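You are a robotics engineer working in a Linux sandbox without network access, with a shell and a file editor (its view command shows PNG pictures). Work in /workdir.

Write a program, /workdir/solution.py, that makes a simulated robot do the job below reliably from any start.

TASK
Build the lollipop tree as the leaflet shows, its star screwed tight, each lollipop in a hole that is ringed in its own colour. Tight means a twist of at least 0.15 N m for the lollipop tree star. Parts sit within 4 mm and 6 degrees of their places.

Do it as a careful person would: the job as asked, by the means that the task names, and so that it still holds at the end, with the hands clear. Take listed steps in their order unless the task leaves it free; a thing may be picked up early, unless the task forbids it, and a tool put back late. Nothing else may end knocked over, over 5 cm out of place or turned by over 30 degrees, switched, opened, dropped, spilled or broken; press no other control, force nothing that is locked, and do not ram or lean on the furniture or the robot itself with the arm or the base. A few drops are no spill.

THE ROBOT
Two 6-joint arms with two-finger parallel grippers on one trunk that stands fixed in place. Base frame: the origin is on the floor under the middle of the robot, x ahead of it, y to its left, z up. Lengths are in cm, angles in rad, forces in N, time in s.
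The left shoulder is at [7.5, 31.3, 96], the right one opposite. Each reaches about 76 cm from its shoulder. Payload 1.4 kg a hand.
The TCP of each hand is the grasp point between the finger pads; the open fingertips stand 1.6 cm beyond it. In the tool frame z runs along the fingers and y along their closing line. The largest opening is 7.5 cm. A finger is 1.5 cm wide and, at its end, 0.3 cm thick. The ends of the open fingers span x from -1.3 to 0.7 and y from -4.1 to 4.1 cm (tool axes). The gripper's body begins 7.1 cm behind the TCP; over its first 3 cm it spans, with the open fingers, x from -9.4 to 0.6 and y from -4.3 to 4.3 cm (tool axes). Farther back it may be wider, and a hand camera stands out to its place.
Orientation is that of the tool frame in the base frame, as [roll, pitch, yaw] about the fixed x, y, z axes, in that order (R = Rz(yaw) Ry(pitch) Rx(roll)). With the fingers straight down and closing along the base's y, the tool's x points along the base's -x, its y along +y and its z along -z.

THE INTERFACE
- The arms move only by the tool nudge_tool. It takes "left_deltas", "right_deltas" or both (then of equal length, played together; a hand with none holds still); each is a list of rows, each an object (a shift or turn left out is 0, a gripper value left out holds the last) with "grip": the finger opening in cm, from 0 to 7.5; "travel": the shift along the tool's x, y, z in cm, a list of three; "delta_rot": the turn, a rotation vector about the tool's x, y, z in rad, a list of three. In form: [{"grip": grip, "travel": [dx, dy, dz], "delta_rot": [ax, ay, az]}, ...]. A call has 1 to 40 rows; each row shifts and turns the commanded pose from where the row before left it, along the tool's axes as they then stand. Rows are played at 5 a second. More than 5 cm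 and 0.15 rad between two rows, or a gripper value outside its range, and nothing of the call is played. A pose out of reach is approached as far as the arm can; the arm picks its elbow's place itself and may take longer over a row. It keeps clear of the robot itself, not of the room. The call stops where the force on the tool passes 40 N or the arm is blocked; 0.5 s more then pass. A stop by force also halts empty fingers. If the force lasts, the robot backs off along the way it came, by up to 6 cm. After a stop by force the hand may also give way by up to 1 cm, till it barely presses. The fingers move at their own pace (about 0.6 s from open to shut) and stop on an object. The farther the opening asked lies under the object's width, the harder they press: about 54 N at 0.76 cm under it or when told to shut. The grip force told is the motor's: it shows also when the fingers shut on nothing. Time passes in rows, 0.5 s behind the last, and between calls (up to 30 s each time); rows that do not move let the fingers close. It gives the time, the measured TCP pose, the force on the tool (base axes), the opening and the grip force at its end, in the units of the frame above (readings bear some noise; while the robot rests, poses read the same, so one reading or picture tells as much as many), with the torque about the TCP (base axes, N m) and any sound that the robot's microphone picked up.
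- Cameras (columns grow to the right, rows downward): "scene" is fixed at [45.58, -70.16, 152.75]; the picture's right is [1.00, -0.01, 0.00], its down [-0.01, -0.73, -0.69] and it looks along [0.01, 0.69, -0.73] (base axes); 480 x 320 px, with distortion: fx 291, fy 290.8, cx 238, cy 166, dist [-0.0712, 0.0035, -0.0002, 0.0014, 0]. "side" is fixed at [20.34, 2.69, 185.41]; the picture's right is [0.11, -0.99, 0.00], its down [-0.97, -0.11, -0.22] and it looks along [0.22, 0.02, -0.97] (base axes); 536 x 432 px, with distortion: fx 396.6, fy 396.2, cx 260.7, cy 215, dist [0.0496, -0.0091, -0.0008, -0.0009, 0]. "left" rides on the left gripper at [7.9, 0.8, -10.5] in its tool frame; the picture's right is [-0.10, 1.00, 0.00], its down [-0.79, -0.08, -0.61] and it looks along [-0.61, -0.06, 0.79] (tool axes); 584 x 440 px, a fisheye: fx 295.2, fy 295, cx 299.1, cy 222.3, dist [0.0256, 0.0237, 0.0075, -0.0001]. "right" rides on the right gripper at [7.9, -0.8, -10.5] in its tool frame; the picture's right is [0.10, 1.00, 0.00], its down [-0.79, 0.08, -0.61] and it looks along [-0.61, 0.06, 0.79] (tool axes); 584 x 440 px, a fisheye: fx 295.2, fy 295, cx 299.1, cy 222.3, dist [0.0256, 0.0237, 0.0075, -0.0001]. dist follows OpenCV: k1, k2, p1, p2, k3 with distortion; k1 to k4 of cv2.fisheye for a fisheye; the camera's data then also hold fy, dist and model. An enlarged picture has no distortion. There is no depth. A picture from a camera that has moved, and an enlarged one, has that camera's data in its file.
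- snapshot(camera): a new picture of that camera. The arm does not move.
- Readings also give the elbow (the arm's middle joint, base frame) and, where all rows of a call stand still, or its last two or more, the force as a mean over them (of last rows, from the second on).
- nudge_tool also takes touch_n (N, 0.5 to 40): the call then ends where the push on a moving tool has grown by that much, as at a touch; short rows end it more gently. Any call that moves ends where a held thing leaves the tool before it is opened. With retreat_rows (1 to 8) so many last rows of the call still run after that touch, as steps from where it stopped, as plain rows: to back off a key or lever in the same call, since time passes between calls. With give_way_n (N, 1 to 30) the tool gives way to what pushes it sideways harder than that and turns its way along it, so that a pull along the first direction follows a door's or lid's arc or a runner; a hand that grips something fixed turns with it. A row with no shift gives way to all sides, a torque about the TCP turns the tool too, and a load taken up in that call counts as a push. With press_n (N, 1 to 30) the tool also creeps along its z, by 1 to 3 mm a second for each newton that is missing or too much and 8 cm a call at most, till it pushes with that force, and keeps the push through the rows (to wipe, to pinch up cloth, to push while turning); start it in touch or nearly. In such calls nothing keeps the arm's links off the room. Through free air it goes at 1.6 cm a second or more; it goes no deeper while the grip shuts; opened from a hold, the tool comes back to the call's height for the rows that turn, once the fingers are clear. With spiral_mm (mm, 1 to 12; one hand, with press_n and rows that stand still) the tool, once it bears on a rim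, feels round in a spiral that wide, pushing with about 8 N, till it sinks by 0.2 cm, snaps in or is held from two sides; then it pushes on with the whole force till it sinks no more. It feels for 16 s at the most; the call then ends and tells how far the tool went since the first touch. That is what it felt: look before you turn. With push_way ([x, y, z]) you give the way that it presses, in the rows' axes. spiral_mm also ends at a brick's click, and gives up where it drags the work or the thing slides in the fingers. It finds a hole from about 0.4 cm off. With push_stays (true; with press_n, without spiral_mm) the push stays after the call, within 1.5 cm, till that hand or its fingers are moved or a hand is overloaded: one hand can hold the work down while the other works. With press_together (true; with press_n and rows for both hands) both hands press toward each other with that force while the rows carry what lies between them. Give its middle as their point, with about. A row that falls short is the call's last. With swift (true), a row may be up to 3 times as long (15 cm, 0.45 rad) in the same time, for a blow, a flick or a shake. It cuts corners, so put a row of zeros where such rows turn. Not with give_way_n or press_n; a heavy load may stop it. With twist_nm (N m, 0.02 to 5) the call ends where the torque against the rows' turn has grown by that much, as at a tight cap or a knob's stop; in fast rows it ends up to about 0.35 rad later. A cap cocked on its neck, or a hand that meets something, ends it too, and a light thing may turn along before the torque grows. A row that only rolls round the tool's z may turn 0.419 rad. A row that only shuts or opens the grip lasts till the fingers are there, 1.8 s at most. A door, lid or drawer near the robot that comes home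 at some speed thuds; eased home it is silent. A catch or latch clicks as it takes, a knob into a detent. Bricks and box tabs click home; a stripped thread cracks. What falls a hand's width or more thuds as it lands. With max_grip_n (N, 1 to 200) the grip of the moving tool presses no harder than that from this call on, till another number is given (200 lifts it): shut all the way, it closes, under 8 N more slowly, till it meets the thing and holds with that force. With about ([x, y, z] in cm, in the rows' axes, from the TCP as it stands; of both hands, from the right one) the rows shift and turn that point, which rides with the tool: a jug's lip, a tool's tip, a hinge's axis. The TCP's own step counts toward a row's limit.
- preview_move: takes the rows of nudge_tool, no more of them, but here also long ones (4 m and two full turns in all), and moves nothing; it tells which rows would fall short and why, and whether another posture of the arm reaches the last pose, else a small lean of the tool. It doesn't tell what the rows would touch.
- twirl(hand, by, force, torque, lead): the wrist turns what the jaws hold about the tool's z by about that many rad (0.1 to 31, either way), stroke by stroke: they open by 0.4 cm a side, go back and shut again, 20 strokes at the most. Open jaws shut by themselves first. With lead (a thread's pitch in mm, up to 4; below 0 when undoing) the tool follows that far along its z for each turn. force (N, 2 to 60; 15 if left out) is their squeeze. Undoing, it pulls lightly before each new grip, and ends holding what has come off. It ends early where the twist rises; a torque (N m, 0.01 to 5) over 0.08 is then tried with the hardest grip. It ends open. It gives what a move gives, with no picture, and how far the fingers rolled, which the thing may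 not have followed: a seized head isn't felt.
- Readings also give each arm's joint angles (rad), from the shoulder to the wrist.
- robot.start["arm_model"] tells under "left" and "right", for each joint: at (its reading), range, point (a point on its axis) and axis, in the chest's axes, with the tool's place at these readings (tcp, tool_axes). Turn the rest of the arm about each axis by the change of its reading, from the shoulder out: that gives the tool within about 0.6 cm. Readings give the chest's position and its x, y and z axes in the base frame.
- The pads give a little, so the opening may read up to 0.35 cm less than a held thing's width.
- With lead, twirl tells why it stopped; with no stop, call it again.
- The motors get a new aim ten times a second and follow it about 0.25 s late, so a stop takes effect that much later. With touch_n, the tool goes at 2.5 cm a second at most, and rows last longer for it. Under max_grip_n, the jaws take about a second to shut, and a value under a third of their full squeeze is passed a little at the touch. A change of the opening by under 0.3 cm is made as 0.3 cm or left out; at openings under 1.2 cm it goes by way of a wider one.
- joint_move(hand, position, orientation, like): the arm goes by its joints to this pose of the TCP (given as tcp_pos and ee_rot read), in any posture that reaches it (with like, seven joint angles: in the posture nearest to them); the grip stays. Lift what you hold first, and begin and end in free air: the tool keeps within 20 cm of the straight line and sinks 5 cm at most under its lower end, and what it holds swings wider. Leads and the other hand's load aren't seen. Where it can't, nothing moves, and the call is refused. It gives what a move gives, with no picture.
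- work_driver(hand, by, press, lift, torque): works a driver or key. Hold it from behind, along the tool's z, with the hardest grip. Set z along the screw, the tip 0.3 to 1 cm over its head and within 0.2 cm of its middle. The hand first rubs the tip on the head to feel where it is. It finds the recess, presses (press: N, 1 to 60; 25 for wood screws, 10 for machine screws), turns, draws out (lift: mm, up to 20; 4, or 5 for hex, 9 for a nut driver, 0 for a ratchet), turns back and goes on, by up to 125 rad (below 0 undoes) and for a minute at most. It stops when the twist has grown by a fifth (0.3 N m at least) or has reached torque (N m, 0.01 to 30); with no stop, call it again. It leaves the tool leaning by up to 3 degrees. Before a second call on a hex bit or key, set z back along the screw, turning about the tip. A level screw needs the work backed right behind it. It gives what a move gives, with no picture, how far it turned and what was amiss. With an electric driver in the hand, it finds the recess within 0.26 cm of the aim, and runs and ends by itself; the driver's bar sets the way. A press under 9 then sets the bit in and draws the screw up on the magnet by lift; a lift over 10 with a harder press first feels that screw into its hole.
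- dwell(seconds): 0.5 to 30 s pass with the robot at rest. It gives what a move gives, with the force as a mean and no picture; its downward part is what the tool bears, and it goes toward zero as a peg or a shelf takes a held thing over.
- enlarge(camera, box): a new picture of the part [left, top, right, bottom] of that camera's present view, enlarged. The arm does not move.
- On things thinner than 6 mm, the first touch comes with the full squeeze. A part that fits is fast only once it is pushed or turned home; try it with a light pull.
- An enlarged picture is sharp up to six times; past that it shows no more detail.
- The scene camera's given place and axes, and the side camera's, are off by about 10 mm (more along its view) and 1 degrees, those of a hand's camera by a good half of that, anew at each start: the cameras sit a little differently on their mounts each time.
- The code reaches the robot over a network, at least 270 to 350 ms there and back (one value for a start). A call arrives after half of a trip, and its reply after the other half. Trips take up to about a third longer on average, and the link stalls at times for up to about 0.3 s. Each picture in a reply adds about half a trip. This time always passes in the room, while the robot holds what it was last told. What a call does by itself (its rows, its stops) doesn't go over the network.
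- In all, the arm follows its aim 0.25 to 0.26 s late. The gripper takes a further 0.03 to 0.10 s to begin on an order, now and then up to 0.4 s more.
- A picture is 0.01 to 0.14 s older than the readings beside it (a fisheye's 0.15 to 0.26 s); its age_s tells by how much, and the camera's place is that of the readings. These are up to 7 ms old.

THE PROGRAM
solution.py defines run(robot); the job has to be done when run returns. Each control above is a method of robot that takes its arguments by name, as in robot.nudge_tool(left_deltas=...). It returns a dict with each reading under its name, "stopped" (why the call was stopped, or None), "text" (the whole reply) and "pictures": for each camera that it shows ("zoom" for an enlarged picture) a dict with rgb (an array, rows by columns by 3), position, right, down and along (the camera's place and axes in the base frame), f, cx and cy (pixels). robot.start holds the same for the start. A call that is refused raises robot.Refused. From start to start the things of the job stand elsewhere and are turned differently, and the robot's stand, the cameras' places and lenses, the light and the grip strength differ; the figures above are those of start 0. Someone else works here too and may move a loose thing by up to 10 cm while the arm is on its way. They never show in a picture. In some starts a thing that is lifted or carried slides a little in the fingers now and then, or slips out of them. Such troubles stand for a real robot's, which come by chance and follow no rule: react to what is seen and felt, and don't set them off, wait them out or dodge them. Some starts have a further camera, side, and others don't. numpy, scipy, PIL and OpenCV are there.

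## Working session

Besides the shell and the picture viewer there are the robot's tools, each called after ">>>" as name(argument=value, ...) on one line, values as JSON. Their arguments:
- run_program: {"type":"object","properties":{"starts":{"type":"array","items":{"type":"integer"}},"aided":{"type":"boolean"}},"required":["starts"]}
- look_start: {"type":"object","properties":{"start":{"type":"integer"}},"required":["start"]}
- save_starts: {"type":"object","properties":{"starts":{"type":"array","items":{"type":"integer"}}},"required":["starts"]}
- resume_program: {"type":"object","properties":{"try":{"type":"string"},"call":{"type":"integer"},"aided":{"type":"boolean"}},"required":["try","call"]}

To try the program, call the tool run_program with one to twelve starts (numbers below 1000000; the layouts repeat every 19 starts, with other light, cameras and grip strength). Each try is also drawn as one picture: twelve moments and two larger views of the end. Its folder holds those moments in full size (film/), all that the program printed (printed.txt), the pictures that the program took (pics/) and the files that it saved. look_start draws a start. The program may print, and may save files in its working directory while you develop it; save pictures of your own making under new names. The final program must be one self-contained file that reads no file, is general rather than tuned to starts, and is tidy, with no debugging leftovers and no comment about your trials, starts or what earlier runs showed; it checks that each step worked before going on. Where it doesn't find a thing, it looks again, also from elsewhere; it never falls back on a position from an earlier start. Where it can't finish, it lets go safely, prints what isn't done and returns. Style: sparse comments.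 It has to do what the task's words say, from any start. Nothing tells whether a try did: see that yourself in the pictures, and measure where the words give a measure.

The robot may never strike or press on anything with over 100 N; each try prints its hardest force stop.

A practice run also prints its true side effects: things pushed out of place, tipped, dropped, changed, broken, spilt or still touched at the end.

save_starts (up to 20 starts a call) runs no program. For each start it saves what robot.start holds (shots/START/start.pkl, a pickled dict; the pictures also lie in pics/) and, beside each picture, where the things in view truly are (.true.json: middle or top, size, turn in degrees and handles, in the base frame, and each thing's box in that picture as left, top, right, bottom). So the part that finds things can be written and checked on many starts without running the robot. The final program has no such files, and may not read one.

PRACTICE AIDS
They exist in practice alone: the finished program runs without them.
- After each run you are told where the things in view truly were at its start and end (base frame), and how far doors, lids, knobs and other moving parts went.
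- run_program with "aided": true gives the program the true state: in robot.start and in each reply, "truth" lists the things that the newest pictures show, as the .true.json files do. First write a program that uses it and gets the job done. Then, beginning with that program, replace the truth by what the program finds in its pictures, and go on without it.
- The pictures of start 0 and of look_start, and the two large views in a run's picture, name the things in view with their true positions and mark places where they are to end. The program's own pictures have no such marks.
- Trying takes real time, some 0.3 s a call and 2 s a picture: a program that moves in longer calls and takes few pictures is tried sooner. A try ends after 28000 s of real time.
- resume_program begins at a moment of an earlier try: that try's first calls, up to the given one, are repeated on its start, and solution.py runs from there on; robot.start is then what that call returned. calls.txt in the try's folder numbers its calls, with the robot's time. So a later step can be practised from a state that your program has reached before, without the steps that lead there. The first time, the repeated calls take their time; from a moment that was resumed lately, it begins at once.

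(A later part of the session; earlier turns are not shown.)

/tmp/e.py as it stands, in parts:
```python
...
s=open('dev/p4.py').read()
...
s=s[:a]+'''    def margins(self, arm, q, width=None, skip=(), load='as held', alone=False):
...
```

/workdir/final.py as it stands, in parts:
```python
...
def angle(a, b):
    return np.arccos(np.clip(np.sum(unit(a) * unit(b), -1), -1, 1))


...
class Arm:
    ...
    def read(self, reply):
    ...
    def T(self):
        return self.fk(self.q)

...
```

>>> run_program(starts=[31,38,39,43,47,48])

```text
start 31: the program ran to its end; ended at 2364 s after 1414 calls; force stops 0; side effects: none; picture: runs/064_start31/film.png
truly, at the start (base frame, cm): lollipop tree trunk middle [25.3, 26.2, 82.9], turned -94.0 degrees; lollipop tree upper tier middle [29.8, 43.0, 76.4], turned 123.0 degrees; lollipop tree bead middle [33.0, -11.0, 76.2], turned -90.0 degrees; red ball lollipop middle [48.8, 38.0, 76.2], turned -165.0 degrees; orange ball lollipop middle [51.6, -17.4, 79.3], turned -90.0 degrees; green ball lollipop middle [44.4, -23.6, 79.3], turned -90.0 degrees; blue ball lollipop middle [57.9, 29.0, 74.9], turned -28.0 degrees; purple ball lollipop middle [51.6, -23.4, 79.3], turned -90.0 degrees; red ball lollipop middle [51.4, 25.6, 79.3], turned -90.0 degrees; orange ball lollipop middle [41.3, 42.3, 76.2], turned -172.0 degrees; green ball lollipop middle [46.3, -32.7, 76.2], turned -113.0 degrees; blue ball lollipop middle [43.7, 55.2, 74.9], turned 99.0 degrees; purple ball lollipop middle [49.2, 50.5, 76.2], turned -47.0 degrees; pink ball lollipop middle [44.6, -11.5, 79.3], turned -90.0 degrees; pink ball lollipop middle [46.2, 44.7, 76.2], turned -68.0 degrees; pink ball lollipop middle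 [51.4, -11.4, 79.3], turned -90.0 degrees
truly, at the end (base frame, cm): lollipop tree trunk middle [43.3, 6.9, 83.6], turned -92.0 degrees; lollipop tree upper tier middle [43.3, 6.9, 86.5], turned 87.0 degrees; lollipop tree bead middle [43.4, 6.9, 89.4], turned -47.0 degrees; red ball lollipop middle [34.2, 7.4, 80.0], turned 80.0 degrees; orange ball lollipop middle [50.6, 1.2, 80.0], turned -62.0 degrees; green ball lollipop middle [45.7, -1.9, 80.0], turned -57.0 degrees; blue ball lollipop middle [40.1, -1.6, 80.0], turned -160.0 degrees; purple ball lollipop middle [51.0, 11.9, 80.0], turned -36.0 degrees; red ball lollipop middle [52.4, 6.4, 80.0], turned -145.0 degrees; orange ball lollipop middle [36.1, 12.6, 80.0], turned -16.0 degrees; green ball lollipop middle [40.8, 15.7, 80.0], turned -58.0 degrees; blue ball lollipop middle [46.6, 15.5, 80.0], turned -134.0 degrees; purple ball lollipop middle [35.7, 1.9, 80.0], turned -98.0 degrees; pink ball lollipop middle [46.7, 9.8, 89.7], turned -102.0 degrees; pink ball lollipop middle [40.3, 10.1, 89.7], turned -79.0 degrees; pink ball lollipop middle [46.5, 3.7, 89.7], turned -85.0 degrees
Setback: the tier got lost
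Setback: the red lollipop cannot be pushed
The lollipop tree is built.

start 38: the program ran to its end; ended at 2767 s after 1720 calls; force stops 0; side effects: none; picture: runs/064_start38/film.png
truly, at the start (base frame, cm): lollipop tree trunk middle [42.8, 32.2, 76.4], turned 150.0 degrees; lollipop tree upper tier middle [34.3, 33.2, 76.4], turned 86.0 degrees; lollipop tree bead middle [38.0, -16.0, 76.2], turned -90.0 degrees; red ball lollipop middle [63.5, 37.2, 74.9], turned -156.0 degrees; orange ball lollipop middle [56.6, -22.4, 79.3], turned -90.0 degrees; green ball lollipop middle [49.4, -28.6, 79.3], turned -90.0 degrees; blue ball lollipop middle [59.6, 40.2, 76.2], turned -177.0 degrees; purple ball lollipop middle [50.2, -39.2, 76.2], turned -132.0 degrees; red ball lollipop middle [62.1, 28.8, 75.4], turned -58.0 degrees; orange ball lollipop middle [37.2, 43.0, 76.2], turned 106.0 degrees; green ball lollipop middle [43.1, -38.3, 76.2], turned -127.0 degrees; blue ball lollipop middle [53.5, 26.2, 76.2], turned -160.0 degrees; purple ball lollipop middle [44.5, 45.8, 76.2], turned 45.0 degrees; pink ball lollipop middle [49.6, -16.5, 79.3], turned -90.0 degrees; pink ball lollipop middle [54.8, 44.8, 75.3], turned 132.0 degrees; pink ball lollipop middle [56.4, -16.4, 79.3], turned -90.0 degrees
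truly, at the end (base frame, cm): lollipop tree trunk middle [47.3, 2.0, 83.6], turned -94.0 degrees; lollipop tree upper tier middle [47.3, 2.0, 86.5], turned -5.0 degrees; lollipop tree bead middle [47.3, 2.0, 89.4], turned -73.0 degrees; red ball lollipop middle [39.0, 3.0, 80.0], turned 107.0 degrees; orange ball lollipop middle [54.2, -4.1, 80.0], turned -64.0 degrees; green ball lollipop middle [48.8, -6.6, 80.0], turned -55.0 degrees; blue ball lollipop middle [50.6, 10.1, 80.0], turned -171.0 degrees; purple ball lollipop middle [54.7, 6.7, 80.0], turned -112.0 degrees; red ball lollipop middle [56.2, 0.8, 80.0], turned -13.0 degrees; orange ball lollipop middle [40.6, 8.1, 80.0], turned 10.0 degrees; green ball lollipop middle [45.7, 10.3, 80.0], turned -101.0 degrees; blue ball lollipop middle [43.5, -5.9, 80.0], turned 35.0 degrees; purple ball lollipop middle [39.4, -2.6, 80.0], turned 53.0 degrees; pink ball lollipop middle [50.8, 4.8, 89.7], turned -102.0 degrees; pink ball lollipop middle [43.8, -0.8, 89.7], turned 47.0 degrees; pink ball lollipop middle [44.3, 5.4, 89.7], turned -72.0 degrees
The lollipop tree is built.

start 39: the program ran to its end; ended at 3106 s after 1869 calls; force stops 1, the hardest at 40 N; side effects: none; picture: runs/064_start39/film.png
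truly, at the start (base frame, cm): lollipop tree trunk middle [23.0, 31.3, 82.0], turned 64.0 degrees; lollipop tree upper tier middle [32.5, 38.0, 76.4], turned -90.0 degrees; lollipop tree bead middle [33.0, -11.0, 76.2], turned -90.0 degrees; red ball lollipop middle [47.7, 42.3, 76.2], turned -8.0 degrees; orange ball lollipop middle [51.6, -17.4, 79.3], turned -90.0 degrees; green ball lollipop middle [44.4, -23.6, 79.3], turned -90.0 degrees; blue ball lollipop middle [39.5, 25.4, 76.2], turned 0.0 degrees; purple ball lollipop middle [38.2, -32.6, 76.2], turned 22.0 degrees; red ball lollipop middle [69.5, 17.5, 74.9], turned 8.0 degrees; orange ball lollipop middle [42.1, 38.7, 76.2], turned 166.0 degrees; green ball lollipop middle [51.6, -29.4, 79.3], turned -90.0 degrees; blue ball lollipop middle [34.6, 48.2, 75.3], turned -178.0 degrees; purple ball lollipop middle [41.4, 49.4, 76.2], turned -76.0 degrees; pink ball lollipop middle [54.2, -36.4, 75.3], turned 85.0 degrees; pink ball lollipop middle [49.1, 47.6, 76.2], turned -118.0 degrees; pink ball lollipop middle [51.4, -11.4, 79.3], turned -90.0 degrees
truly, at the end (base frame, cm): lollipop tree trunk middle [43.2, 6.8, 83.6], turned 177.0 degrees; lollipop tree upper tier middle [43.2, 6.8, 86.5], turned 178.0 degrees; lollipop tree bead middle [43.2, 6.8, 89.4], turned -97.0 degrees; red ball lollipop middle [52.1, 7.0, 80.0], turned -114.0 degrees; orange ball lollipop middle [50.5, 1.2, 80.0], turned -60.0 degrees; green ball lollipop middle [46.0, -1.5, 80.0], turned -76.0 degrees; blue ball lollipop middle [39.9, -1.3, 80.0], turned 3.0 degrees; purple ball lollipop middle [50.2, 12.1, 80.0], turned 12.0 degrees; red ball lollipop middle [34.1, 7.1, 80.0], turned 175.0 degrees; orange ball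 lollipop middle [36.0, 12.4, 80.0], turned -95.0 degrees; green ball lollipop middle [40.7, 15.6, 80.0], turned -63.0 degrees; blue ball lollipop middle [45.8, 15.2, 80.0], turned 8.0 degrees; purple ball lollipop middle [35.7, 1.7, 80.0], turned 34.0 degrees; pink ball lollipop middle [39.8, 3.9, 89.7], turned -151.0 degrees; pink ball lollipop middle [40.1, 10.0, 89.7], turned 66.0 degrees; pink ball lollipop middle [46.5, 9.9, 89.7], turned -114.0 degrees
Setback: the orange lollipop has turned in the hand
Setback: the red lollipop cannot be pushed
Setback: the orange lollipop cannot be pushed
The lollipop tree is built.

start 43: the program ran to its end; ended at 2358 s after 1456 calls; force stops 0; side effects: none; picture: runs/064_start43/film.png
truly, at the start (base frame, cm): lollipop tree trunk middle [65.4, 37.8, 75.5], turned -87.0 degrees; lollipop tree upper tier middle [32.7, 43.0, 76.4], turned 37.0 degrees; lollipop tree bead middle [33.0, -11.0, 76.2], turned -90.0 degrees; red ball lollipop middle [51.4, 43.4, 79.3], turned -90.0 degrees; orange ball lollipop middle [47.0, -32.6, 76.2], turned -90.0 degrees; green ball lollipop middle [31.0, -31.3, 76.2], turned -1.0 degrees; blue ball lollipop middle [37.1, 30.9, 76.2], turned 76.0 degrees; purple ball lollipop middle [52.2, -31.6, 76.2], turned 85.0 degrees; red ball lollipop middle [63.8, 26.7, 75.3], turned 144.0 degrees; orange ball lollipop middle [44.4, 31.4, 79.3], turned -90.0 degrees; green ball lollipop middle [39.6, -31.6, 76.2], turned 136.0 degrees; blue ball lollipop middle [45.8, 43.5, 76.2], turned -140.0 degrees; purple ball lollipop middle [57.5, 25.7, 75.3], turned 98.0 degrees; pink ball lollipop middle [44.6, -11.5, 79.3], turned -90.0 degrees; pink ball lollipop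 middle [47.8, 48.9, 75.3], turned 169.0 degrees; pink ball lollipop middle [51.4, -11.4, 79.3], turned -90.0 degrees
truly, at the end (base frame, cm): lollipop tree trunk middle [43.1, 6.8, 83.6], turned -94.0 degrees; lollipop tree upper tier middle [43.1, 6.8, 86.5], turned -4.0 degrees; lollipop tree bead middle [43.1, 6.8, 89.4], turned -85.0 degrees; red ball lollipop middle [51.5, 6.0, 80.0], turned -171.0 degrees; orange ball lollipop middle [36.2, 12.7, 80.0], turned 142.0 degrees; green ball lollipop middle [45.0, -2.2, 80.0], turned 163.0 degrees; blue ball lollipop middle [39.4, -1.6, 80.0], turned 40.0 degrees; purple ball lollipop middle [51.0, 11.4, 80.0], turned 98.0 degrees; red ball lollipop middle [34.0, 7.7, 80.0], turned 62.0 degrees; orange ball lollipop middle [49.9, 0.7, 80.0], turned -141.0 degrees; green ball lollipop middle [40.9, 15.2, 80.0], turned -55.0 degrees; blue ball lollipop middle [46.3, 14.9, 80.0], turned -1.0 degrees; purple ball lollipop middle [35.2, 2.1, 80.0], turned 98.0 degrees; pink ball lollipop middle [40.1, 10.1, 89.7], turned -113.0 degrees; pink ball lollipop middle [39.7, 3.7, 89.7], turned -72.0 degrees; pink ball lollipop middle [46.6, 9.6, 89.7], turned -91.0 degrees
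Setback: the red lollipop cannot be pushed
The lollipop tree is built.

start 47: the program ran to its end; ended at 2288 s after 1414 calls; force stops 0; side effects: none; picture: runs/064_start47/film.png
truly, at the start (base frame, cm): lollipop tree trunk middle [23.0, 20.5, 82.0], turned 106.0 degrees; lollipop tree upper tier middle [34.0, 33.2, 76.4], turned 164.0 degrees; lollipop tree bead middle [33.0, -16.0, 76.2], turned -90.0 degrees; red ball lollipop middle [45.0, 46.7, 75.3], turned 171.0 degrees; orange ball lollipop middle [51.6, -22.4, 79.3], turned -90.0 degrees; green ball lollipop middle [43.7, -37.5, 76.2], turned 87.0 degrees; blue ball lollipop middle [38.7, 21.4, 76.2], turned 9.0 degrees; purple ball lollipop middle [49.4, -39.3, 75.3], turned 1.0 degrees; red ball lollipop middle [54.7, 21.1, 76.2], turned 17.0 degrees; orange ball lollipop middle [44.4, 26.4, 79.3], turned -90.0 degrees; green ball lollipop middle [54.7, -37.2, 75.3], turned 82.0 degrees; blue ball lollipop middle [51.6, 26.4, 79.3], turned -90.0 degrees; purple ball lollipop middle [44.6, 32.6, 79.3], turned -90.0 degrees; pink ball lollipop middle [44.6, -16.5, 79.3], turned -90.0 degrees; pink ball lollipop middle [54.4, 60.8, 74.9], turned 175.0 degrees; pink ball lollipop middle [51.4, -16.4, 79.3], turned -90.0 degrees
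truly, at the end (base frame, cm): lollipop tree trunk middle [43.5, 2.0, 83.6], turned 86.0 degrees; lollipop tree upper tier middle [43.6, 2.0, 86.5], turned 175.0 degrees; lollipop tree bead middle [43.6, 2.0, 89.4], turned -23.0 degrees; red ball lollipop middle [52.6, 2.0, 80.0], turned -125.0 degrees; orange ball lollipop middle [50.8, -3.5, 80.0], turned -47.0 degrees; green ball lollipop middle [45.9, -6.4, 80.0], turned -64.0 degrees; blue ball lollipop middle [40.6, -6.7, 80.0], turned 48.0 degrees; purple ball lollipop middle [36.3, -2.8, 80.0], turned 115.0 degrees; red ball lollipop middle [34.4, 2.0, 80.0], turned 102.0 degrees; orange ball lollipop middle [36.1, 7.3, 80.0], turned -127.0 degrees; green ball lollipop middle [40.6, 10.6, 80.0], turned -31.0 degrees; blue ball lollipop middle [46.4, 10.6, 80.0], turned -98.0 degrees; purple ball lollipop middle [50.9, 7.4, 80.0], turned -121.0 degrees; pink ball lollipop middle [47.0, 5.2, 89.7], turned -72.0 degrees; pink ball lollipop middle [39.9, -0.9, 89.7], turned -11.0 degrees; pink ball lollipop middle [46.5, -1.3, 89.7], turned -77.0 degrees
Setback: the red lollipop cannot be pushed
Setback: the red lollipop cannot be pushed
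Setback: the red lollipop cannot be pushed
Setback: the red lollipop cannot be pushed
The lollipop tree is built.

start 48: the program ran to its end; ended at 2585 s after 1548 calls; force stops 0; side effects: none; picture: runs/064_start48/film.png
truly, at the start (base frame, cm): lollipop tree trunk middle [34.5, 22.3, 82.9], turned 46.0 degrees; lollipop tree upper tier middle [34.4, 45.5, 76.4], turned -146.0 degrees; lollipop tree bead middle [28.0, -16.0, 76.2], turned -90.0 degrees; red ball lollipop middle [46.1, 41.6, 76.2], turned -122.0 degrees; orange ball lollipop middle [46.6, -22.4, 79.3], turned -90.0 degrees; green ball lollipop middle [42.5, -39.9, 75.3], turned 31.0 degrees; blue ball lollipop middle [39.6, 20.6, 79.3], turned -90.0 degrees; purple ball lollipop middle [46.6, -28.4, 79.3], turned -90.0 degrees; red ball lollipop middle [49.9, 23.3, 76.2], turned 9.0 degrees; orange ball lollipop middle [25.5, 34.3, 76.2], turned -95.0 degrees; green ball lollipop middle [46.6, -34.4, 79.3], turned -90.0 degrees; blue ball lollipop middle [31.9, 32.8, 76.2], turned -49.0 degrees; purple ball lollipop middle [36.8, 33.3, 76.2], turned 175.0 degrees; pink ball lollipop middle [39.6, -16.5, 79.3], turned -90.0 degrees; pink ball lollipop middle [46.6, 32.6, 79.3], turned -90.0 degrees; pink ball lollipop middle [46.4, -16.4, 79.3], turned -90.0 degrees
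truly, at the end (base frame, cm): lollipop tree trunk middle [38.1, 2.1, 83.6], turned 0.0 degrees; lollipop tree upper tier middle [38.1, 2.0, 86.5], turned -180.0 degrees; lollipop tree bead middle [38.0, 2.0, 89.4], turned -44.0 degrees; red ball lollipop middle [29.0, 2.2, 80.0], turned 27.0 degrees; orange ball lollipop middle [44.8, -3.4, 80.0], turned -14.0 degrees; green ball lollipop middle [35.9, 10.6, 80.0], turned 85.0 degrees; blue ball lollipop middle [40.7, 10.4, 80.0], turned -103.0 degrees; purple ball lollipop middle [30.6, -3.2, 80.0], turned -32.0 degrees; red ball lollipop middle [47.2, 1.8, 80.0], turned 54.0 degrees; orange ball lollipop middle [30.7, 7.5, 80.0], turned 84.0 degrees; green ball lollipop middle [40.4, -6.4, 80.0], turned -40.0 degrees; blue ball lollipop middle [35.1, -6.6, 80.0], turned -132.0 degrees; purple ball lollipop middle [45.1, 7.3, 80.0], turned -5.0 degrees; pink ball lollipop middle [41.3, -1.4, 89.7], turned -85.0 degrees; pink ball lollipop middle [41.3, 5.2, 89.7], turned -117.0 degrees; pink ball lollipop middle [34.7, 5.1, 89.7], turned -77.0 degrees
Setback: the purple lollipop has turned in the hand
Setback: the purple lollipop has turned in the hand
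The lollipop tree is built.
```

```bash
cd /workdir; ls runs/064_start39 runs/064_start39/film; grep -v -E "nudge_tool$|preview_move$|snapshot$|enlarge$" runs/064_start39/calls.txt | head; cat runs/064_start39/printed.txt; ls runs/064_start39/pics | head -5; ls runs/064_start39/pics | wc -l
```

```text
runs/064_start39:
calls.txt
film
film.png
pics
printed.txt
solution.py

runs/064_start39/film:
00_0s.png
01_79s.png
02_142s.png
03_310s.png
04_472s.png
05_805s.png
06_992s.png
07_1354s.png
08_1670s.png
09_2283s.png
10_2665s.png
11_3106s.png
Setback: the orange lollipop has turned in the hand
Setback: the red lollipop cannot be pushed
Setback: the orange lollipop cannot be pushed
The lollipop tree is built.
000_left.json
000_left.png
000_right.json
000_right.png
000_scene.json
802
```

View /workdir/runs/064_start31/film.png

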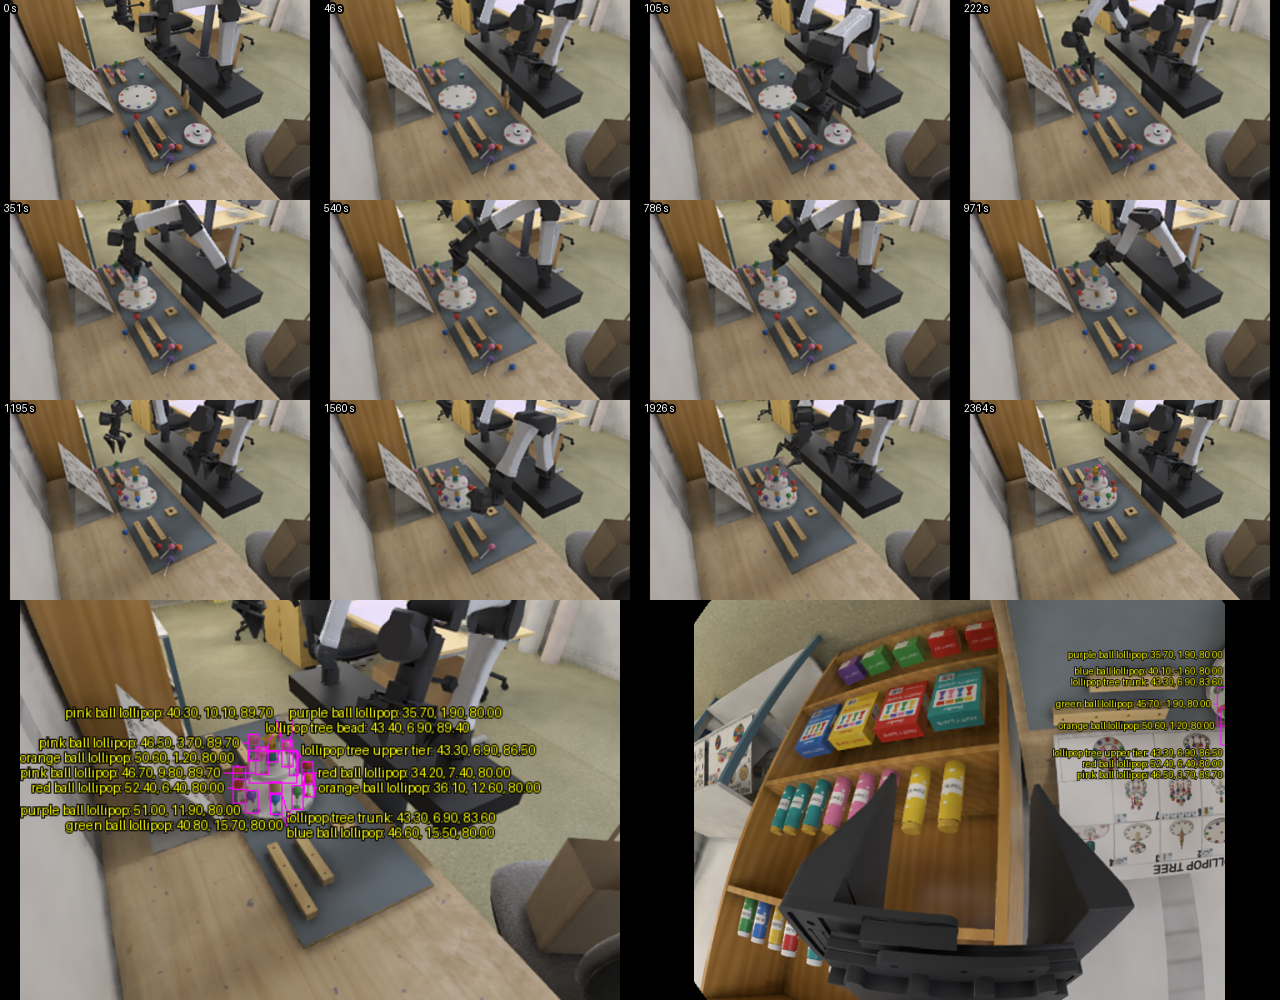

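```bash
cd /workdir; cat > chk.py <<'E'
import numpy as np,sys
from scipy.optimize import least_squares
def check(name,trunk,tier,base,pink):
    b=np.array(base,float).reshape(-1,2);p=np.array(pink,float).reshape(-1,2)
    ang=np.arctan2(*(b-trunk[:2]).T[::-1]); yaw=np.angle(np.exp(10j*ang).sum())/10
    k=np.round((ang-yaw)/(np.pi/5))
    def off(x): 
        a=x[2]+k*np.pi/5; d=b-x[:2]-8.8*np.c_[np.cos(a),np.sin(a)]
        return np.c_[d[:,0]*np.cos(a)+d[:,1]*np.sin(a),-d[:,0]*np.sin(a)+d[:,1]*np.cos(a)]
    best=min((least_squares(lambda x:np.r_[np.hypot(*off(x).T)-.31,(x[:2]-trunk[:2])*.7],[*trunk[:2],yaw+d]) for d in (-.03,0,.03)),key=lambda r:r.cost)
    o=np.hypot(*off(best.x).T)
    a=np.radians(tier[2]);R=np.array([[np.cos(a),-np.sin(a)],[np.sin(a),np.cos(a)]]);q=(p-tier[:2])@R
    print(name,'holes',len(set(k%10)),'base off mm',np.round(10*o,1),'pink off mm',np.round(10*np.hypot(*(np.abs(q)-3.25).T),1))
E
python - <<'E'
exec(open('/workdir/chk.py').read())
check(31,np.array([43.3,6.9]),np.array([43.3,6.9,87]),[34.2,7.4,50.6,1.2,45.7,-1.9,40.1,-1.6,51,11.9,52.4,6.4,36.1,12.6,40.8,15.7,46.6,15.5,35.7,1.9],[46.7,9.8,40.3,10.1,46.5,3.7])
check(38,np.array([47.3,2.0]),np.array([47.3,2.0,-5]),[39,3,54.2,-4.1,48.8,-6.6,50.6,10.1,54.7,6.7,56.2,.8,40.6,8.1,45.7,10.3,43.5,-5.9,39.4,-2.6],[50.8,4.8,43.8,-.8,44.3,5.4])
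check(39,np.array([43.2,6.8]),np.array([43.2,6.8,178]),[52.1,7,50.5,1.2,46,-1.5,39.9,-1.3,50.2,12.1,34.1,7.1,36,12.4,40.7,15.6,45.8,15.2,35.7,1.7],[39.8,3.9,40.1,10,46.5,9.9])
check(43,np.array([43.1,6.8]),np.array([43.1,6.8,-4]),[51.5,6,36.2,12.7,45,-2.2,39.4,-1.6,51,11.4,34,7.7,49.9,.7,40.9,15.2,46.3,14.9,35.2,2.1],[40.1,10.1,39.7,3.7,46.6,9.6])
check(47,np.array([43.5,2.0]),np.array([43.6,2.0,175]),[52.6,2,50.8,-3.5,45.9,-6.4,40.6,-6.7,36.3,-2.8,34.4,2,36.1,7.3,40.6,10.6,46.4,10.6,50.9,7.4],[47,5.2,39.9,-.9,46.5,-1.3])
check(48,np.array([38.1,2.1]),np.array([38.1,2.0,180]),[29,2.2,44.8,-3.4,35.9,10.6,40.7,10.4,30.6,-3.2,47.2,1.8,30.7,7.5,40.4,-6.4,35.1,-6.6,45.1,7.3],[41.3,-1.4,41.3,5.2,34.7,5.1])
E
cat > ends.py <<'E'
import sys,glob,cv2,numpy as np
tiles=[]
for r in sys.argv[1:]:
    f=sorted(glob.glob(f'runs/{r}/pics/*zoom*.png'),key=lambda s:int(s.split('/')[-1].split('_')[0]))
    row=[cv2.resize(cv2.imread(x),(400,400),interpolation=cv2.INTER_AREA) for x in (f[-3],f[-5])]
    cv2.putText(row[0],r[4:],(5,25),0,.8,(0,255,255),2); tiles.append(np.hstack(row))
if len(tiles)%2: tiles.append(tiles[0]*0)
cv2.imwrite('a.png',np.vstack([np.hstack(tiles[k:k+2]) for k in range(0,len(tiles),2)]))
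E
python ends.py 064_start31 064_start38 064_start39 064_start43 064_start47 064_start48
```

```text
31 holes 10 base off mm [3.5 4.5 3.5 3.2 3.5 3.1 4.  3.5 3.8 3.4] pink off mm [1.8 2.3 2.5]
38 holes 10 base off mm [4.3 3.8 3.8 3.2 4.  3.  3.  3.6 3.1 3.7] pink off mm [1.6 1.6 1.3]
39 holes 10 base off mm [3.8 4.4 3.  4.  3.5 3.  2.9 3.1 3.3 3. ] pink off mm [2.4 1.7 0.7]
43 holes 10 base off mm [3.5 3.1 3.6 3.2 3.9 3.3 3.2 3.1 3.1 3.4] pink off mm [1.7 1.1 2.2]
47 holes 10 base off mm [3.  3.5 2.8 3.7 3.5 3.1 3.3 3.2 2.9 3.7] pink off mm [2.7 1.9 2.3]
48 holes 10 base off mm [3.  3.3 3.7 2.9 3.5 3.1 4.1 2.4 3.6 3.1] pink off mm [1.6 0.7 2.1]
```

View /workdir/a.png

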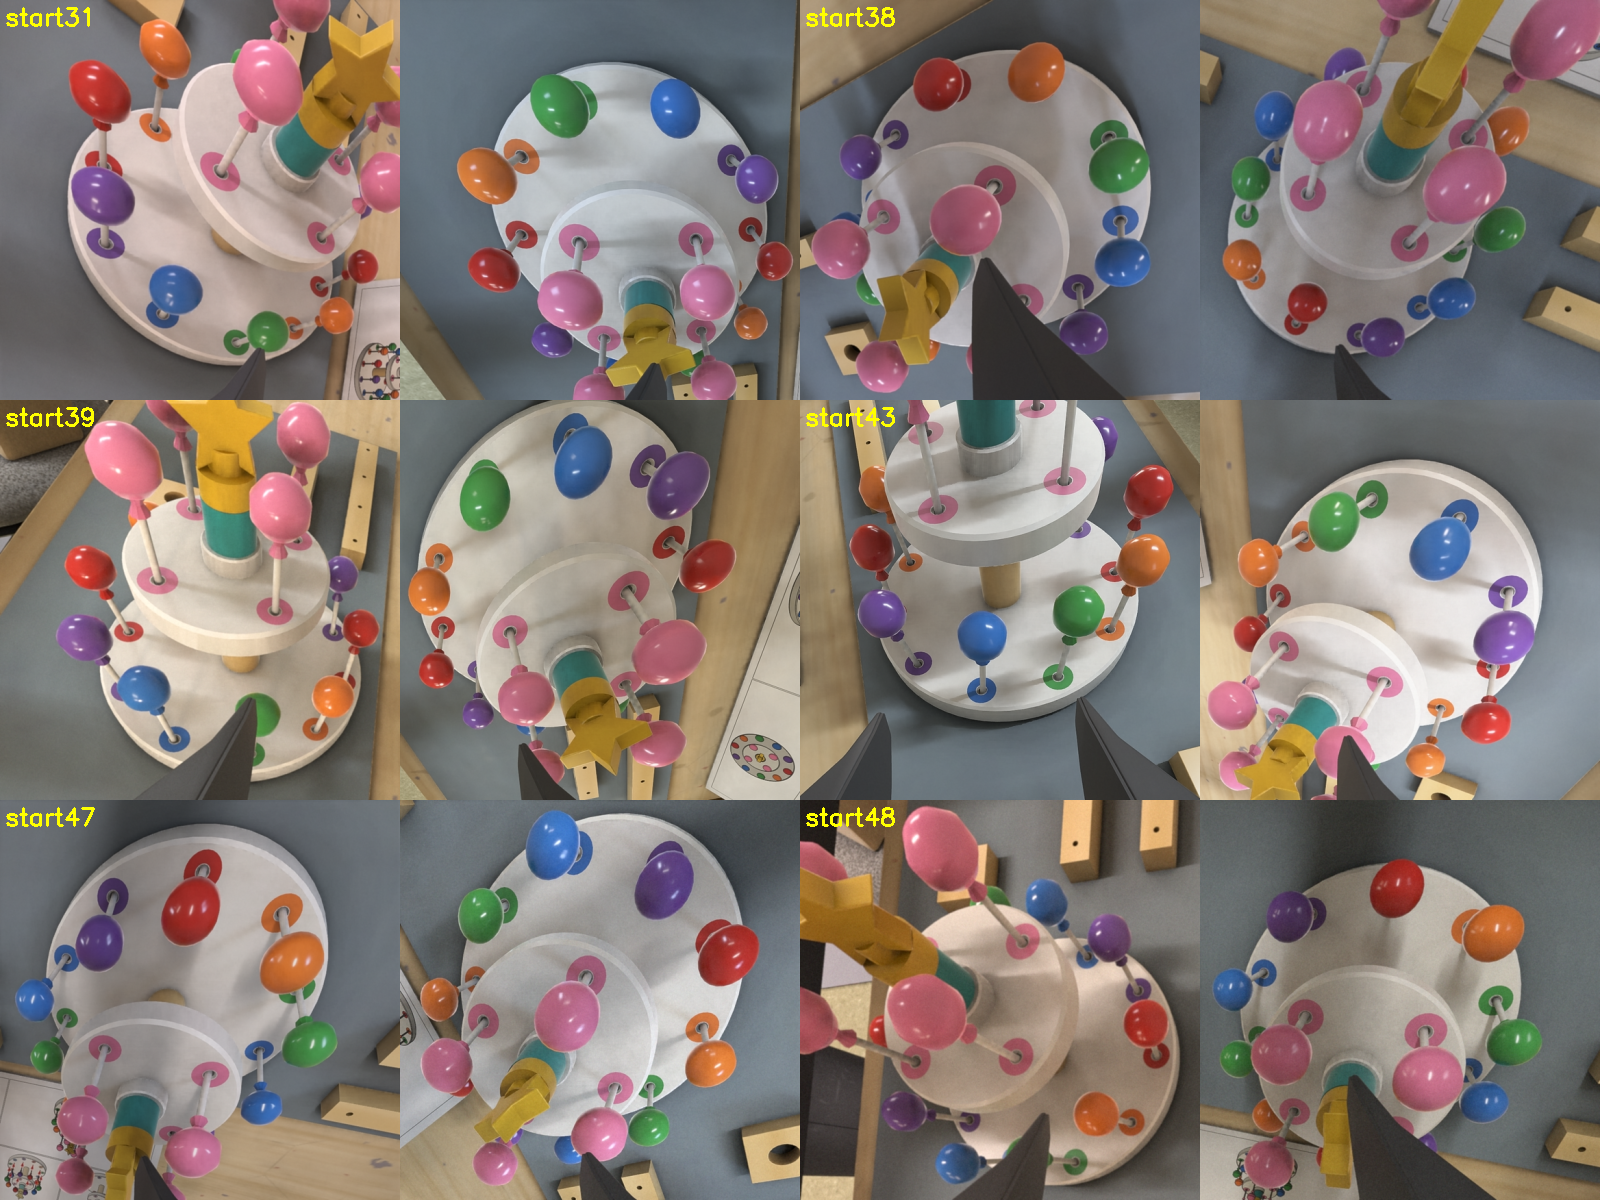

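```bash
cd /workdir; python - <<'E'
exec(open('/workdir/chk.py').read())
check(21,np.array([53.4,-3.1]),np.array([53.4,-3.1,-5]),[61.9,-3.4,60.8,-8.5,56,-11.8,50.2,-11.3,45.9,-8.3,44.3,-3,46.2,1.9,50.9,5.7,56.3,5.5,60.9,2.1],[56.9,-.2,49.9,-5.9,50.4,.4])
check(26,np.array([48.4,7.3]),np.array([48.4,7.2,178]),[39.3,7.3,55.3,2.4,45.9,15.3,45.6,-1.4,55.3,12.7,57.2,6.9,41.6,12.3,50.9,-.8,51.2,16,41.5,1.8],[45.1,10.7,45,4,51.5,3.7])
check(74,np.array([43.3,7.0]),np.array([43.3,7.0,176]),[34.5,7,50.5,1.2,41.2,15.2,46.1,15.2,51,12,52,6.2,36.2,12.6,45.6,-1.9,40.1,-1.5,35.7,2],[46.8,9.9,39.8,4,40.5,10.4])
check(22,np.array([48.1,6.7]),np.array([48.1,6.8,-7]),[57.2,6.1,54.5,.8,46.1,15.7,44.5,-1.7,40.8,1.9,39,7.4,41.2,12.6,49.8,-1.9,51.7,15.1,56,11.3],[51.8,9.8,44.5,4,45.5,10.3])
check(27,np.array([37.9,2.4]),np.array([37.9,2.3,171]),[28.9,4,44.2,-4.3,39.1,-6.7,33.6,-5.7,45.6,6.5,46.8,.8,31.6,9,36.7,11.4,42.3,10.4,30.1,-1.7],[41.6,4.9,34,-.4,35.1,5.8])
E
md5sum solution.py
```

```text
21 holes 10 base off mm [3.3 3.9 2.9 3.4 3.3 3.1 3.6 3.8 2.8 3.2] pink off mm [0.6 1.6 0.5]
26 holes 10 base off mm [3.1 3.8 4.  3.2 3.4 3.7 3.4 3.8 3.7 3.6] pink off mm [2.2 0.8 1.4]
74 holes 10 base off mm [3.3 3.6 2.9 3.4 3.8 3.7 3.3 3.6 2.5 3.2] pink off mm [1.2 0.3 2.3]
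22 holes 10 base off mm [3.4 3.2 4.1 3.7 3.5 3.6 2.9 3.2 3.1 3.5] pink off mm [1.9 0.4 2.6]
27 holes 10 base off mm [3.2 4.  3.6 3.4 3.6 2.7 3.3 3.1 3.8 2.9] pink off mm [1.  1.8 2.4]
cd8f300a853d24f41c3a8f829f470082  solution.py
```

>>> run_program(starts=[49,51,53,54,42,52])

```text
start 49: the program ran to its end; ended at 3567 s after 2146 calls; force stops 0; side effects: none; picture: runs/065_start49/film.png
truly, at the start (base frame, cm): lollipop tree trunk middle [34.1, 30.5, 77.2], turned -54.0 degrees; lollipop tree upper tier middle [28.3, 36.0, 76.4], turned 21.0 degrees; lollipop tree bead middle [33.0, -16.0, 76.2], turned -90.0 degrees; red ball lollipop middle [44.4, 50.7, 75.3], turned -79.0 degrees; orange ball lollipop middle [39.2, -38.3, 76.2], turned -91.0 degrees; green ball lollipop middle [44.4, -28.6, 79.3], turned -90.0 degrees; blue ball lollipop middle [38.4, 25.3, 75.8], turned 75.0 degrees; purple ball lollipop middle [51.6, -28.4, 79.3], turned -90.0 degrees; red ball lollipop middle [25.4, 23.7, 76.2], turned 161.0 degrees; orange ball lollipop middle [49.0, 21.8, 76.7], turned 14.0 degrees; green ball lollipop middle [50.1, -40.3, 76.2], turned -145.0 degrees; blue ball lollipop middle [46.8, 26.7, 75.8], turned 172.0 degrees; purple ball lollipop middle [44.0, 37.6, 76.2], turned 139.0 degrees; pink ball lollipop middle [44.6, -16.5, 79.3], turned -90.0 degrees; pink ball lollipop middle [51.6, 32.6, 79.3], turned -90.0 degrees; pink ball lollipop middle [51.4, -16.4, 79.3], turned -90.0 degrees
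truly, at the end (base frame, cm): lollipop tree trunk middle [43.4, 2.0, 83.6], turned -2.0 degrees; lollipop tree upper tier middle [43.5, 2.0, 86.5], turned -92.0 degrees; lollipop tree bead middle [43.5, 2.0, 89.4], turned -56.0 degrees; red ball lollipop middle [34.3, 2.1, 80.0], turned 157.0 degrees; orange ball lollipop middle [50.7, -3.5, 80.0], turned -171.0 degrees; green ball lollipop middle [46.1, -6.8, 80.0], turned -52.0 degrees; blue ball lollipop middle [46.5, 10.6, 80.0], turned -132.0 degrees; purple ball lollipop middle [35.9, -3.2, 80.0], turned -54.0 degrees; red ball lollipop middle [52.6, 1.7, 80.0], turned 135.0 degrees; orange ball lollipop middle [36.3, 6.9, 80.0], turned -177.0 degrees; green ball lollipop middle [40.9, 10.7, 80.0], turned -61.0 degrees; blue ball lollipop middle [40.5, -6.7, 80.0], turned 3.0 degrees; purple ball lollipop middle [51.0, 7.2, 80.0], turned 12.0 degrees; pink ball lollipop middle [40.4, 5.5, 89.7], turned -68.0 degrees; pink ball lollipop middle [47.0, 5.2, 89.7], turned -129.0 degrees; pink ball lollipop middle [40.3, -1.2, 89.7], turned -46.0 degrees
Setback: the red lollipop got lost
Setback: the red lollipop cannot be pushed
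The lollipop tree is built.

start 51: the program ran to its end; ended at 2450 s after 1446 calls; force stops 0; side effects: none; picture: runs/065_start51/film.png
truly, at the start (base frame, cm): lollipop tree trunk middle [30.5, 21.8, 82.9], turned 173.0 degrees; lollipop tree upper tier middle [33.8, 37.7, 76.4], turned 11.0 degrees; lollipop tree bead middle [38.0, -16.0, 76.2], turned -90.0 degrees; red ball lollipop middle [50.6, 35.2, 76.2], turned -148.0 degrees; orange ball lollipop middle [56.6, -22.4, 79.3], turned -90.0 degrees; green ball lollipop middle [35.7, -36.4, 76.2], turned -155.0 degrees; blue ball lollipop middle [44.4, 24.0, 76.2], turned 163.0 degrees; purple ball lollipop middle [54.6, -40.1, 76.2], turned 76.0 degrees; red ball lollipop middle [65.7, 22.3, 75.3], turned 0.0 degrees; orange ball lollipop middle [43.7, 31.6, 76.2], turned 167.0 degrees; green ball lollipop middle [59.7, -38.2, 75.3], turned 67.0 degrees; blue ball lollipop middle [56.6, 26.4, 79.3], turned -90.0 degrees; purple ball lollipop middle [55.7, 47.4, 75.3], turned -122.0 degrees; pink ball lollipop middle [49.6, -16.5, 79.3], turned -90.0 degrees; pink ball lollipop middle [37.8, 26.5, 76.2], turned 107.0 degrees; pink ball lollipop middle [56.4, -16.4, 79.3], turned -90.0 degrees
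truly, at the end (base frame, cm): lollipop tree trunk middle [48.4, 1.9, 83.6], turned 176.0 degrees; lollipop tree upper tier middle [48.4, 1.9, 86.5], turned -94.0 degrees; lollipop tree bead middle [48.3, 2.0, 89.4], turned -59.0 degrees; red ball lollipop middle [39.3, 2.2, 80.0], turned 47.0 degrees; orange ball lollipop middle [55.5, -3.2, 80.0], turned -51.0 degrees; green ball lollipop middle [51.0, -6.8, 80.0], turned -157.0 degrees; blue ball lollipop middle [45.2, -6.6, 80.0], turned -100.0 degrees; purple ball lollipop middle [55.5, 7.2, 80.0], turned 92.0 degrees; red ball lollipop middle [57.6, 1.7, 80.0], turned 155.0 degrees; orange ball lollipop middle [41.2, 7.5, 80.0], turned 131.0 degrees; green ball lollipop middle [45.8, 10.7, 80.0], turned -51.0 degrees; blue ball lollipop middle [51.0, 10.3, 80.0], turned -132.0 degrees; purple ball lollipop middle [40.9, -2.7, 80.0], turned 18.0 degrees; pink ball lollipop middle [51.9, 4.8, 89.7], turned -72.0 degrees; pink ball lollipop middle [44.9, -0.9, 89.7], turned 132.0 degrees; pink ball lollipop middle [51.6, -1.7, 89.7], turned -95.0 degrees
Setback: the purple lollipop got lost
Setback: the red lollipop cannot be pushed
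The lollipop tree is built.

start 53: the program ran to its end; ended at 3570 s after 2053 calls; force stops 0; side effects: none; picture: runs/065_start53/film.png
truly, at the start (base frame, cm): lollipop tree trunk middle [46.5, 29.1, 76.3], turned -179.0 degrees; lollipop tree upper tier middle [37.5, 33.0, 76.4], turned -90.0 degrees; lollipop tree bead middle [38.0, -16.0, 76.2], turned -90.0 degrees; red ball lollipop middle [50.9, 41.6, 76.2], turned 3.0 degrees; orange ball lollipop middle [56.6, -22.4, 79.3], turned -90.0 degrees; green ball lollipop middle [46.4, -39.9, 76.2], turned -163.0 degrees; blue ball lollipop middle [69.1, 21.2, 75.3], turned 0.0 degrees; purple ball lollipop middle [56.6, -28.4, 79.3], turned -90.0 degrees; red ball lollipop middle [28.0, 22.4, 76.2], turned 156.0 degrees; orange ball lollipop middle [45.5, 44.1, 75.3], turned 172.0 degrees; green ball lollipop middle [57.7, -40.5, 76.2], turned 141.0 degrees; blue ball lollipop middle [56.6, 26.4, 79.3], turned -90.0 degrees; purple ball lollipop middle [39.1, 43.5, 76.2], turned -104.0 degrees; pink ball lollipop middle [49.6, -16.5, 79.3], turned -90.0 degrees; pink ball lollipop middle [51.9, 31.5, 76.2], turned 15.0 degrees; pink ball lollipop middle [56.4, -16.4, 79.3], turned -90.0 degrees
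truly, at the end (base frame, cm): lollipop tree trunk middle [48.4, 2.1, 83.6], turned -94.0 degrees; lollipop tree upper tier middle [48.5, 2.1, 86.5], turned 175.0 degrees; lollipop tree bead middle [48.4, 2.1, 89.4], turned -56.0 degrees; red ball lollipop middle [39.3, 2.4, 80.0], turned -165.0 degrees; orange ball lollipop middle [55.6, -3.5, 80.0], turned -30.0 degrees; green ball lollipop middle [50.5, -6.4, 80.0], turned 9.0 degrees; blue ball lollipop middle [45.2, -6.5, 80.0], turned 60.0 degrees; purple ball lollipop middle [40.8, -2.9, 80.0], turned -56.0 degrees; red ball lollipop middle [56.9, 1.6, 80.0], turned -97.0 degrees; orange ball lollipop middle [41.2, 7.7, 80.0], turned -18.0 degrees; green ball lollipop middle [45.9, 10.9, 80.0], turned 116.0 degrees; blue ball lollipop middle [51.1, 10.4, 80.0], turned -133.0 degrees; purple ball lollipop middle [55.6, 7.2, 80.0], turned -96.0 degrees; pink ball lollipop middle [52.0, 4.9, 89.7], turned -75.0 degrees; pink ball lollipop middle [45.0, -1.0, 89.7], turned -28.0 degrees; pink ball lollipop middle [51.5, -1.2, 89.7], turned -84.0 degrees
The lollipop tree is built.

start 54: the program ran to its end; ended at 2881 s after 1781 calls; force stops 0; side effects: none; picture: runs/065_start54/film.png
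truly, at the start (base frame, cm): lollipop tree trunk middle [33.0, 20.0, 83.0], turned -90.0 degrees; lollipop tree upper tier middle [33.2, 31.4, 76.4], turned -38.0 degrees; lollipop tree bead middle [33.0, -16.0, 76.2], turned -90.0 degrees; red ball lollipop middle [45.7, 42.0, 76.2], turned -23.0 degrees; orange ball lollipop middle [51.6, -22.4, 79.3], turned -90.0 degrees; green ball lollipop middle [42.3, -37.0, 76.2], turned 88.0 degrees; blue ball lollipop middle [53.4, 45.7, 75.3], turned 127.0 degrees; purple ball lollipop middle [51.6, -28.4, 79.3], turned -90.0 degrees; red ball lollipop middle [60.6, 21.8, 75.3], turned -29.0 degrees; orange ball lollipop middle [44.4, 26.4, 79.3], turned -90.0 degrees; green ball lollipop middle [42.4, -41.3, 76.2], turned -145.0 degrees; blue ball lollipop middle [40.0, 46.2, 75.3], turned -90.0 degrees; purple ball lollipop middle [50.6, 40.8, 76.2], turned 127.0 degrees; pink ball lollipop middle [44.6, -16.5, 79.3], turned -90.0 degrees; pink ball lollipop middle [35.2, 43.7, 76.2], turned 91.0 degrees; pink ball lollipop middle [51.4, -16.4, 79.3], turned -90.0 degrees
truly, at the end (base frame, cm): lollipop tree trunk middle [43.6, 2.0, 83.6], turned -91.0 degrees; lollipop tree upper tier middle [43.6, 2.0, 86.5], turned 0.0 degrees; lollipop tree bead middle [43.6, 2.1, 89.4], turned -51.0 degrees; red ball lollipop middle [52.3, 1.6, 80.0], turned -82.0 degrees; orange ball lollipop middle [51.0, -3.4, 80.0], turned -55.0 degrees; green ball lollipop middle [40.6, 10.6, 80.0], turned 161.0 degrees; blue ball lollipop middle [45.9, 10.4, 80.0], turned 154.0 degrees; purple ball lollipop middle [36.2, -3.4, 80.0], turned -52.0 degrees; red ball lollipop middle [34.4, 2.0, 80.0], turned -26.0 degrees; orange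 ball lollipop middle [36.2, 7.3, 80.0], turned -126.0 degrees; green ball lollipop middle [45.8, -6.4, 80.0], turned 44.0 degrees; blue ball lollipop middle [40.7, -6.7, 80.0], turned -121.0 degrees; purple ball lollipop middle [50.4, 7.4, 80.0], turned -125.0 degrees; pink ball lollipop middle [46.8, 5.5, 89.7], turned -74.0 degrees; pink ball lollipop middle [40.2, -1.2, 89.7], turned 156.0 degrees; pink ball lollipop middle [40.3, 5.2, 89.7], turned -74.0 degrees
Setback: the purple lollipop got lost
Setback: the pink lollipop got lost
The lollipop tree is built.

start 42: the program ran to its end; ended at 3161 s after 1889 calls; force stops 0; side effects: none; picture: runs/065_start42/film.png
truly, at the start (base frame, cm): lollipop tree trunk middle [38.0, 20.0, 83.0], turned -90.0 degrees; lollipop tree upper tier middle [36.7, 30.1, 76.4], turned 99.0 degrees; lollipop tree bead middle [38.0, -16.0, 76.2], turned -90.0 degrees; red ball lollipop middle [70.7, 32.7, 74.9], turned 162.0 degrees; orange ball lollipop middle [56.6, -22.4, 79.3], turned -90.0 degrees; green ball lollipop middle [49.4, -28.6, 79.3], turned -90.0 degrees; blue ball lollipop middle [60.5, 43.4, 75.3], turned 99.0 degrees; purple ball lollipop middle [54.7, -39.7, 76.2], turned -109.0 degrees; red ball lollipop middle [61.2, 24.0, 75.3], turned 131.0 degrees; orange ball lollipop middle [41.6, 43.4, 75.3], turned -160.0 degrees; green ball lollipop middle [60.8, -39.1, 76.2], turned -118.0 degrees; blue ball lollipop middle [56.6, 26.4, 79.3], turned -90.0 degrees; purple ball lollipop middle [47.5, 40.8, 76.2], turned 49.0 degrees; pink ball lollipop middle [49.6, -16.5, 79.3], turned -90.0 degrees; pink ball lollipop middle [53.9, 44.7, 76.2], turned -24.0 degrees; pink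 ball lollipop middle [56.4, -16.4, 79.3], turned -90.0 degrees
truly, at the end (base frame, cm): lollipop tree trunk middle [48.5, 1.8, 83.6], turned -93.0 degrees; lollipop tree upper tier middle [48.5, 1.8, 86.5], turned -3.0 degrees; lollipop tree bead middle [48.5, 1.8, 89.4], turned -67.0 degrees; red ball lollipop middle [57.2, 1.1, 80.0], turned -162.0 degrees; orange ball lollipop middle [41.8, 7.4, 80.0], turned -45.0 degrees; green ball lollipop middle [46.0, 10.6, 80.0], turned -97.0 degrees; blue ball lollipop middle [51.3, 10.2, 80.0], turned 149.0 degrees; purple ball lollipop middle [55.6, 7.0, 80.0], turned -123.0 degrees; red ball lollipop middle [39.5, 2.0, 80.0], turned 0.0 degrees; orange ball lollipop middle [55.8, -3.8, 80.0], turned 46.0 degrees; green ball lollipop middle [51.0, -7.1, 80.0], turned 82.0 degrees; blue ball lollipop middle [45.5, -6.9, 80.0], turned -87.0 degrees; purple ball lollipop middle [41.0, -3.4, 80.0], turned -123.0 degrees; pink ball lollipop middle [51.8, 4.8, 89.7], turned -71.0 degrees; pink ball lollipop middle [45.1, -1.1, 89.7], turned 19.0 degrees; pink ball lollipop middle [45.7, 5.2, 89.7], turned -78.0 degrees
Setback: the trunk got lost
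Setback: the trunk got lost
Setback: the trunk got lost
Setback: the trunk got lost
Setback: the trunk got lost
Setback: the trunk got lost
Setback: there is no room for the trunk
Setback: there is no room for the trunk
Setback: there is no room for the trunk
Setback: the trunk got lost
Setback: the trunk got lost
Setback: the trunk got lost
Setback: the trunk got lost
Setback: the trunk got lost
Setback: the trunk got lost
Setback: there is no room for the trunk
Setback: there is no room for the trunk
Setback: there is no room for the trunk
Setback: the trunk got lost
The lollipop tree is built.

start 52: the program ran to its end; ended at 3009 s after 1795 calls; force stops 0; side effects: none; picture: runs/065_start52/film.png
truly, at the start (base frame, cm): lollipop tree trunk middle [39.4, 37.8, 76.4], turned -180.0 degrees; lollipop tree upper tier middle [32.4, 46.1, 76.4], turned 135.0 degrees; lollipop tree bead middle [38.0, -11.0, 76.2], turned -90.0 degrees; red ball lollipop middle [58.1, 55.1, 75.3], turned -111.0 degrees; orange ball lollipop middle [56.6, -17.4, 79.3], turned -90.0 degrees; green ball lollipop middle [49.4, -23.6, 79.3], turned -90.0 degrees; blue ball lollipop middle [64.7, 24.2, 75.3], turned 38.0 degrees; purple ball lollipop middle [48.3, -31.8, 76.2], turned 107.0 degrees; red ball lollipop middle [64.4, 31.0, 75.3], turned -7.0 degrees; orange ball lollipop middle [47.6, 39.0, 76.2], turned -55.0 degrees; green ball lollipop middle [56.4, -33.0, 76.2], turned 94.0 degrees; blue ball lollipop middle [51.7, 48.0, 76.2], turned -74.0 degrees; purple ball lollipop middle [53.6, 35.9, 76.2], turned -14.0 degrees; pink ball lollipop middle [49.6, -11.5, 79.3], turned -90.0 degrees; pink ball lollipop middle [33.2, 33.6, 76.2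], turned -157.0 degrees; pink ball lollipop middle [56.4, -11.4, 79.3], turned -90.0 degrees
truly, at the end (base frame, cm): lollipop tree trunk middle [48.4, 7.1, 83.6], turned -91.0 degrees; lollipop tree upper tier middle [48.4, 7.0, 86.5], turned 179.0 degrees; lollipop tree bead middle [48.4, 7.1, 89.4], turned -67.0 degrees; red ball lollipop middle [57.6, 7.0, 80.0], turned -32.0 degrees; orange ball lollipop middle [55.3, 1.6, 80.0], turned -87.0 degrees; green ball lollipop middle [50.8, -1.3, 80.0], turned -57.0 degrees; blue ball lollipop middle [45.6, -1.7, 80.0], turned -178.0 degrees; purple ball lollipop middle [55.4, 12.5, 80.0], turned 102.0 degrees; red ball lollipop middle [39.3, 7.0, 80.0], turned 67.0 degrees; orange ball lollipop middle [41.6, 12.0, 80.0], turned 45.0 degrees; green ball lollipop middle [46.1, 15.5, 80.0], turned 4.0 degrees; blue ball lollipop middle [51.4, 15.7, 80.0], turned 75.0 degrees; purple ball lollipop middle [41.1, 1.7, 80.0], turned -68.0 degrees; pink ball lollipop middle [51.7, 10.1, 89.7], turned -78.0 degrees; pink ball lollipop middle [45.1, 4.0, 89.7], turned 78.0 degrees; pink ball lollipop middle [45.2, 10.3, 89.7], turned -72.0 degrees
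Setback: the red lollipop cannot be pushed
Setback: the purple lollipop got lost
Setback: the purple lollipop got lost
Setback: the purple lollipop cannot be pushed
Setback: the orange lollipop got lost
Setback: the red lollipop cannot be pushed
Setback: the red lollipop cannot be pushed
The lollipop tree is built.
```

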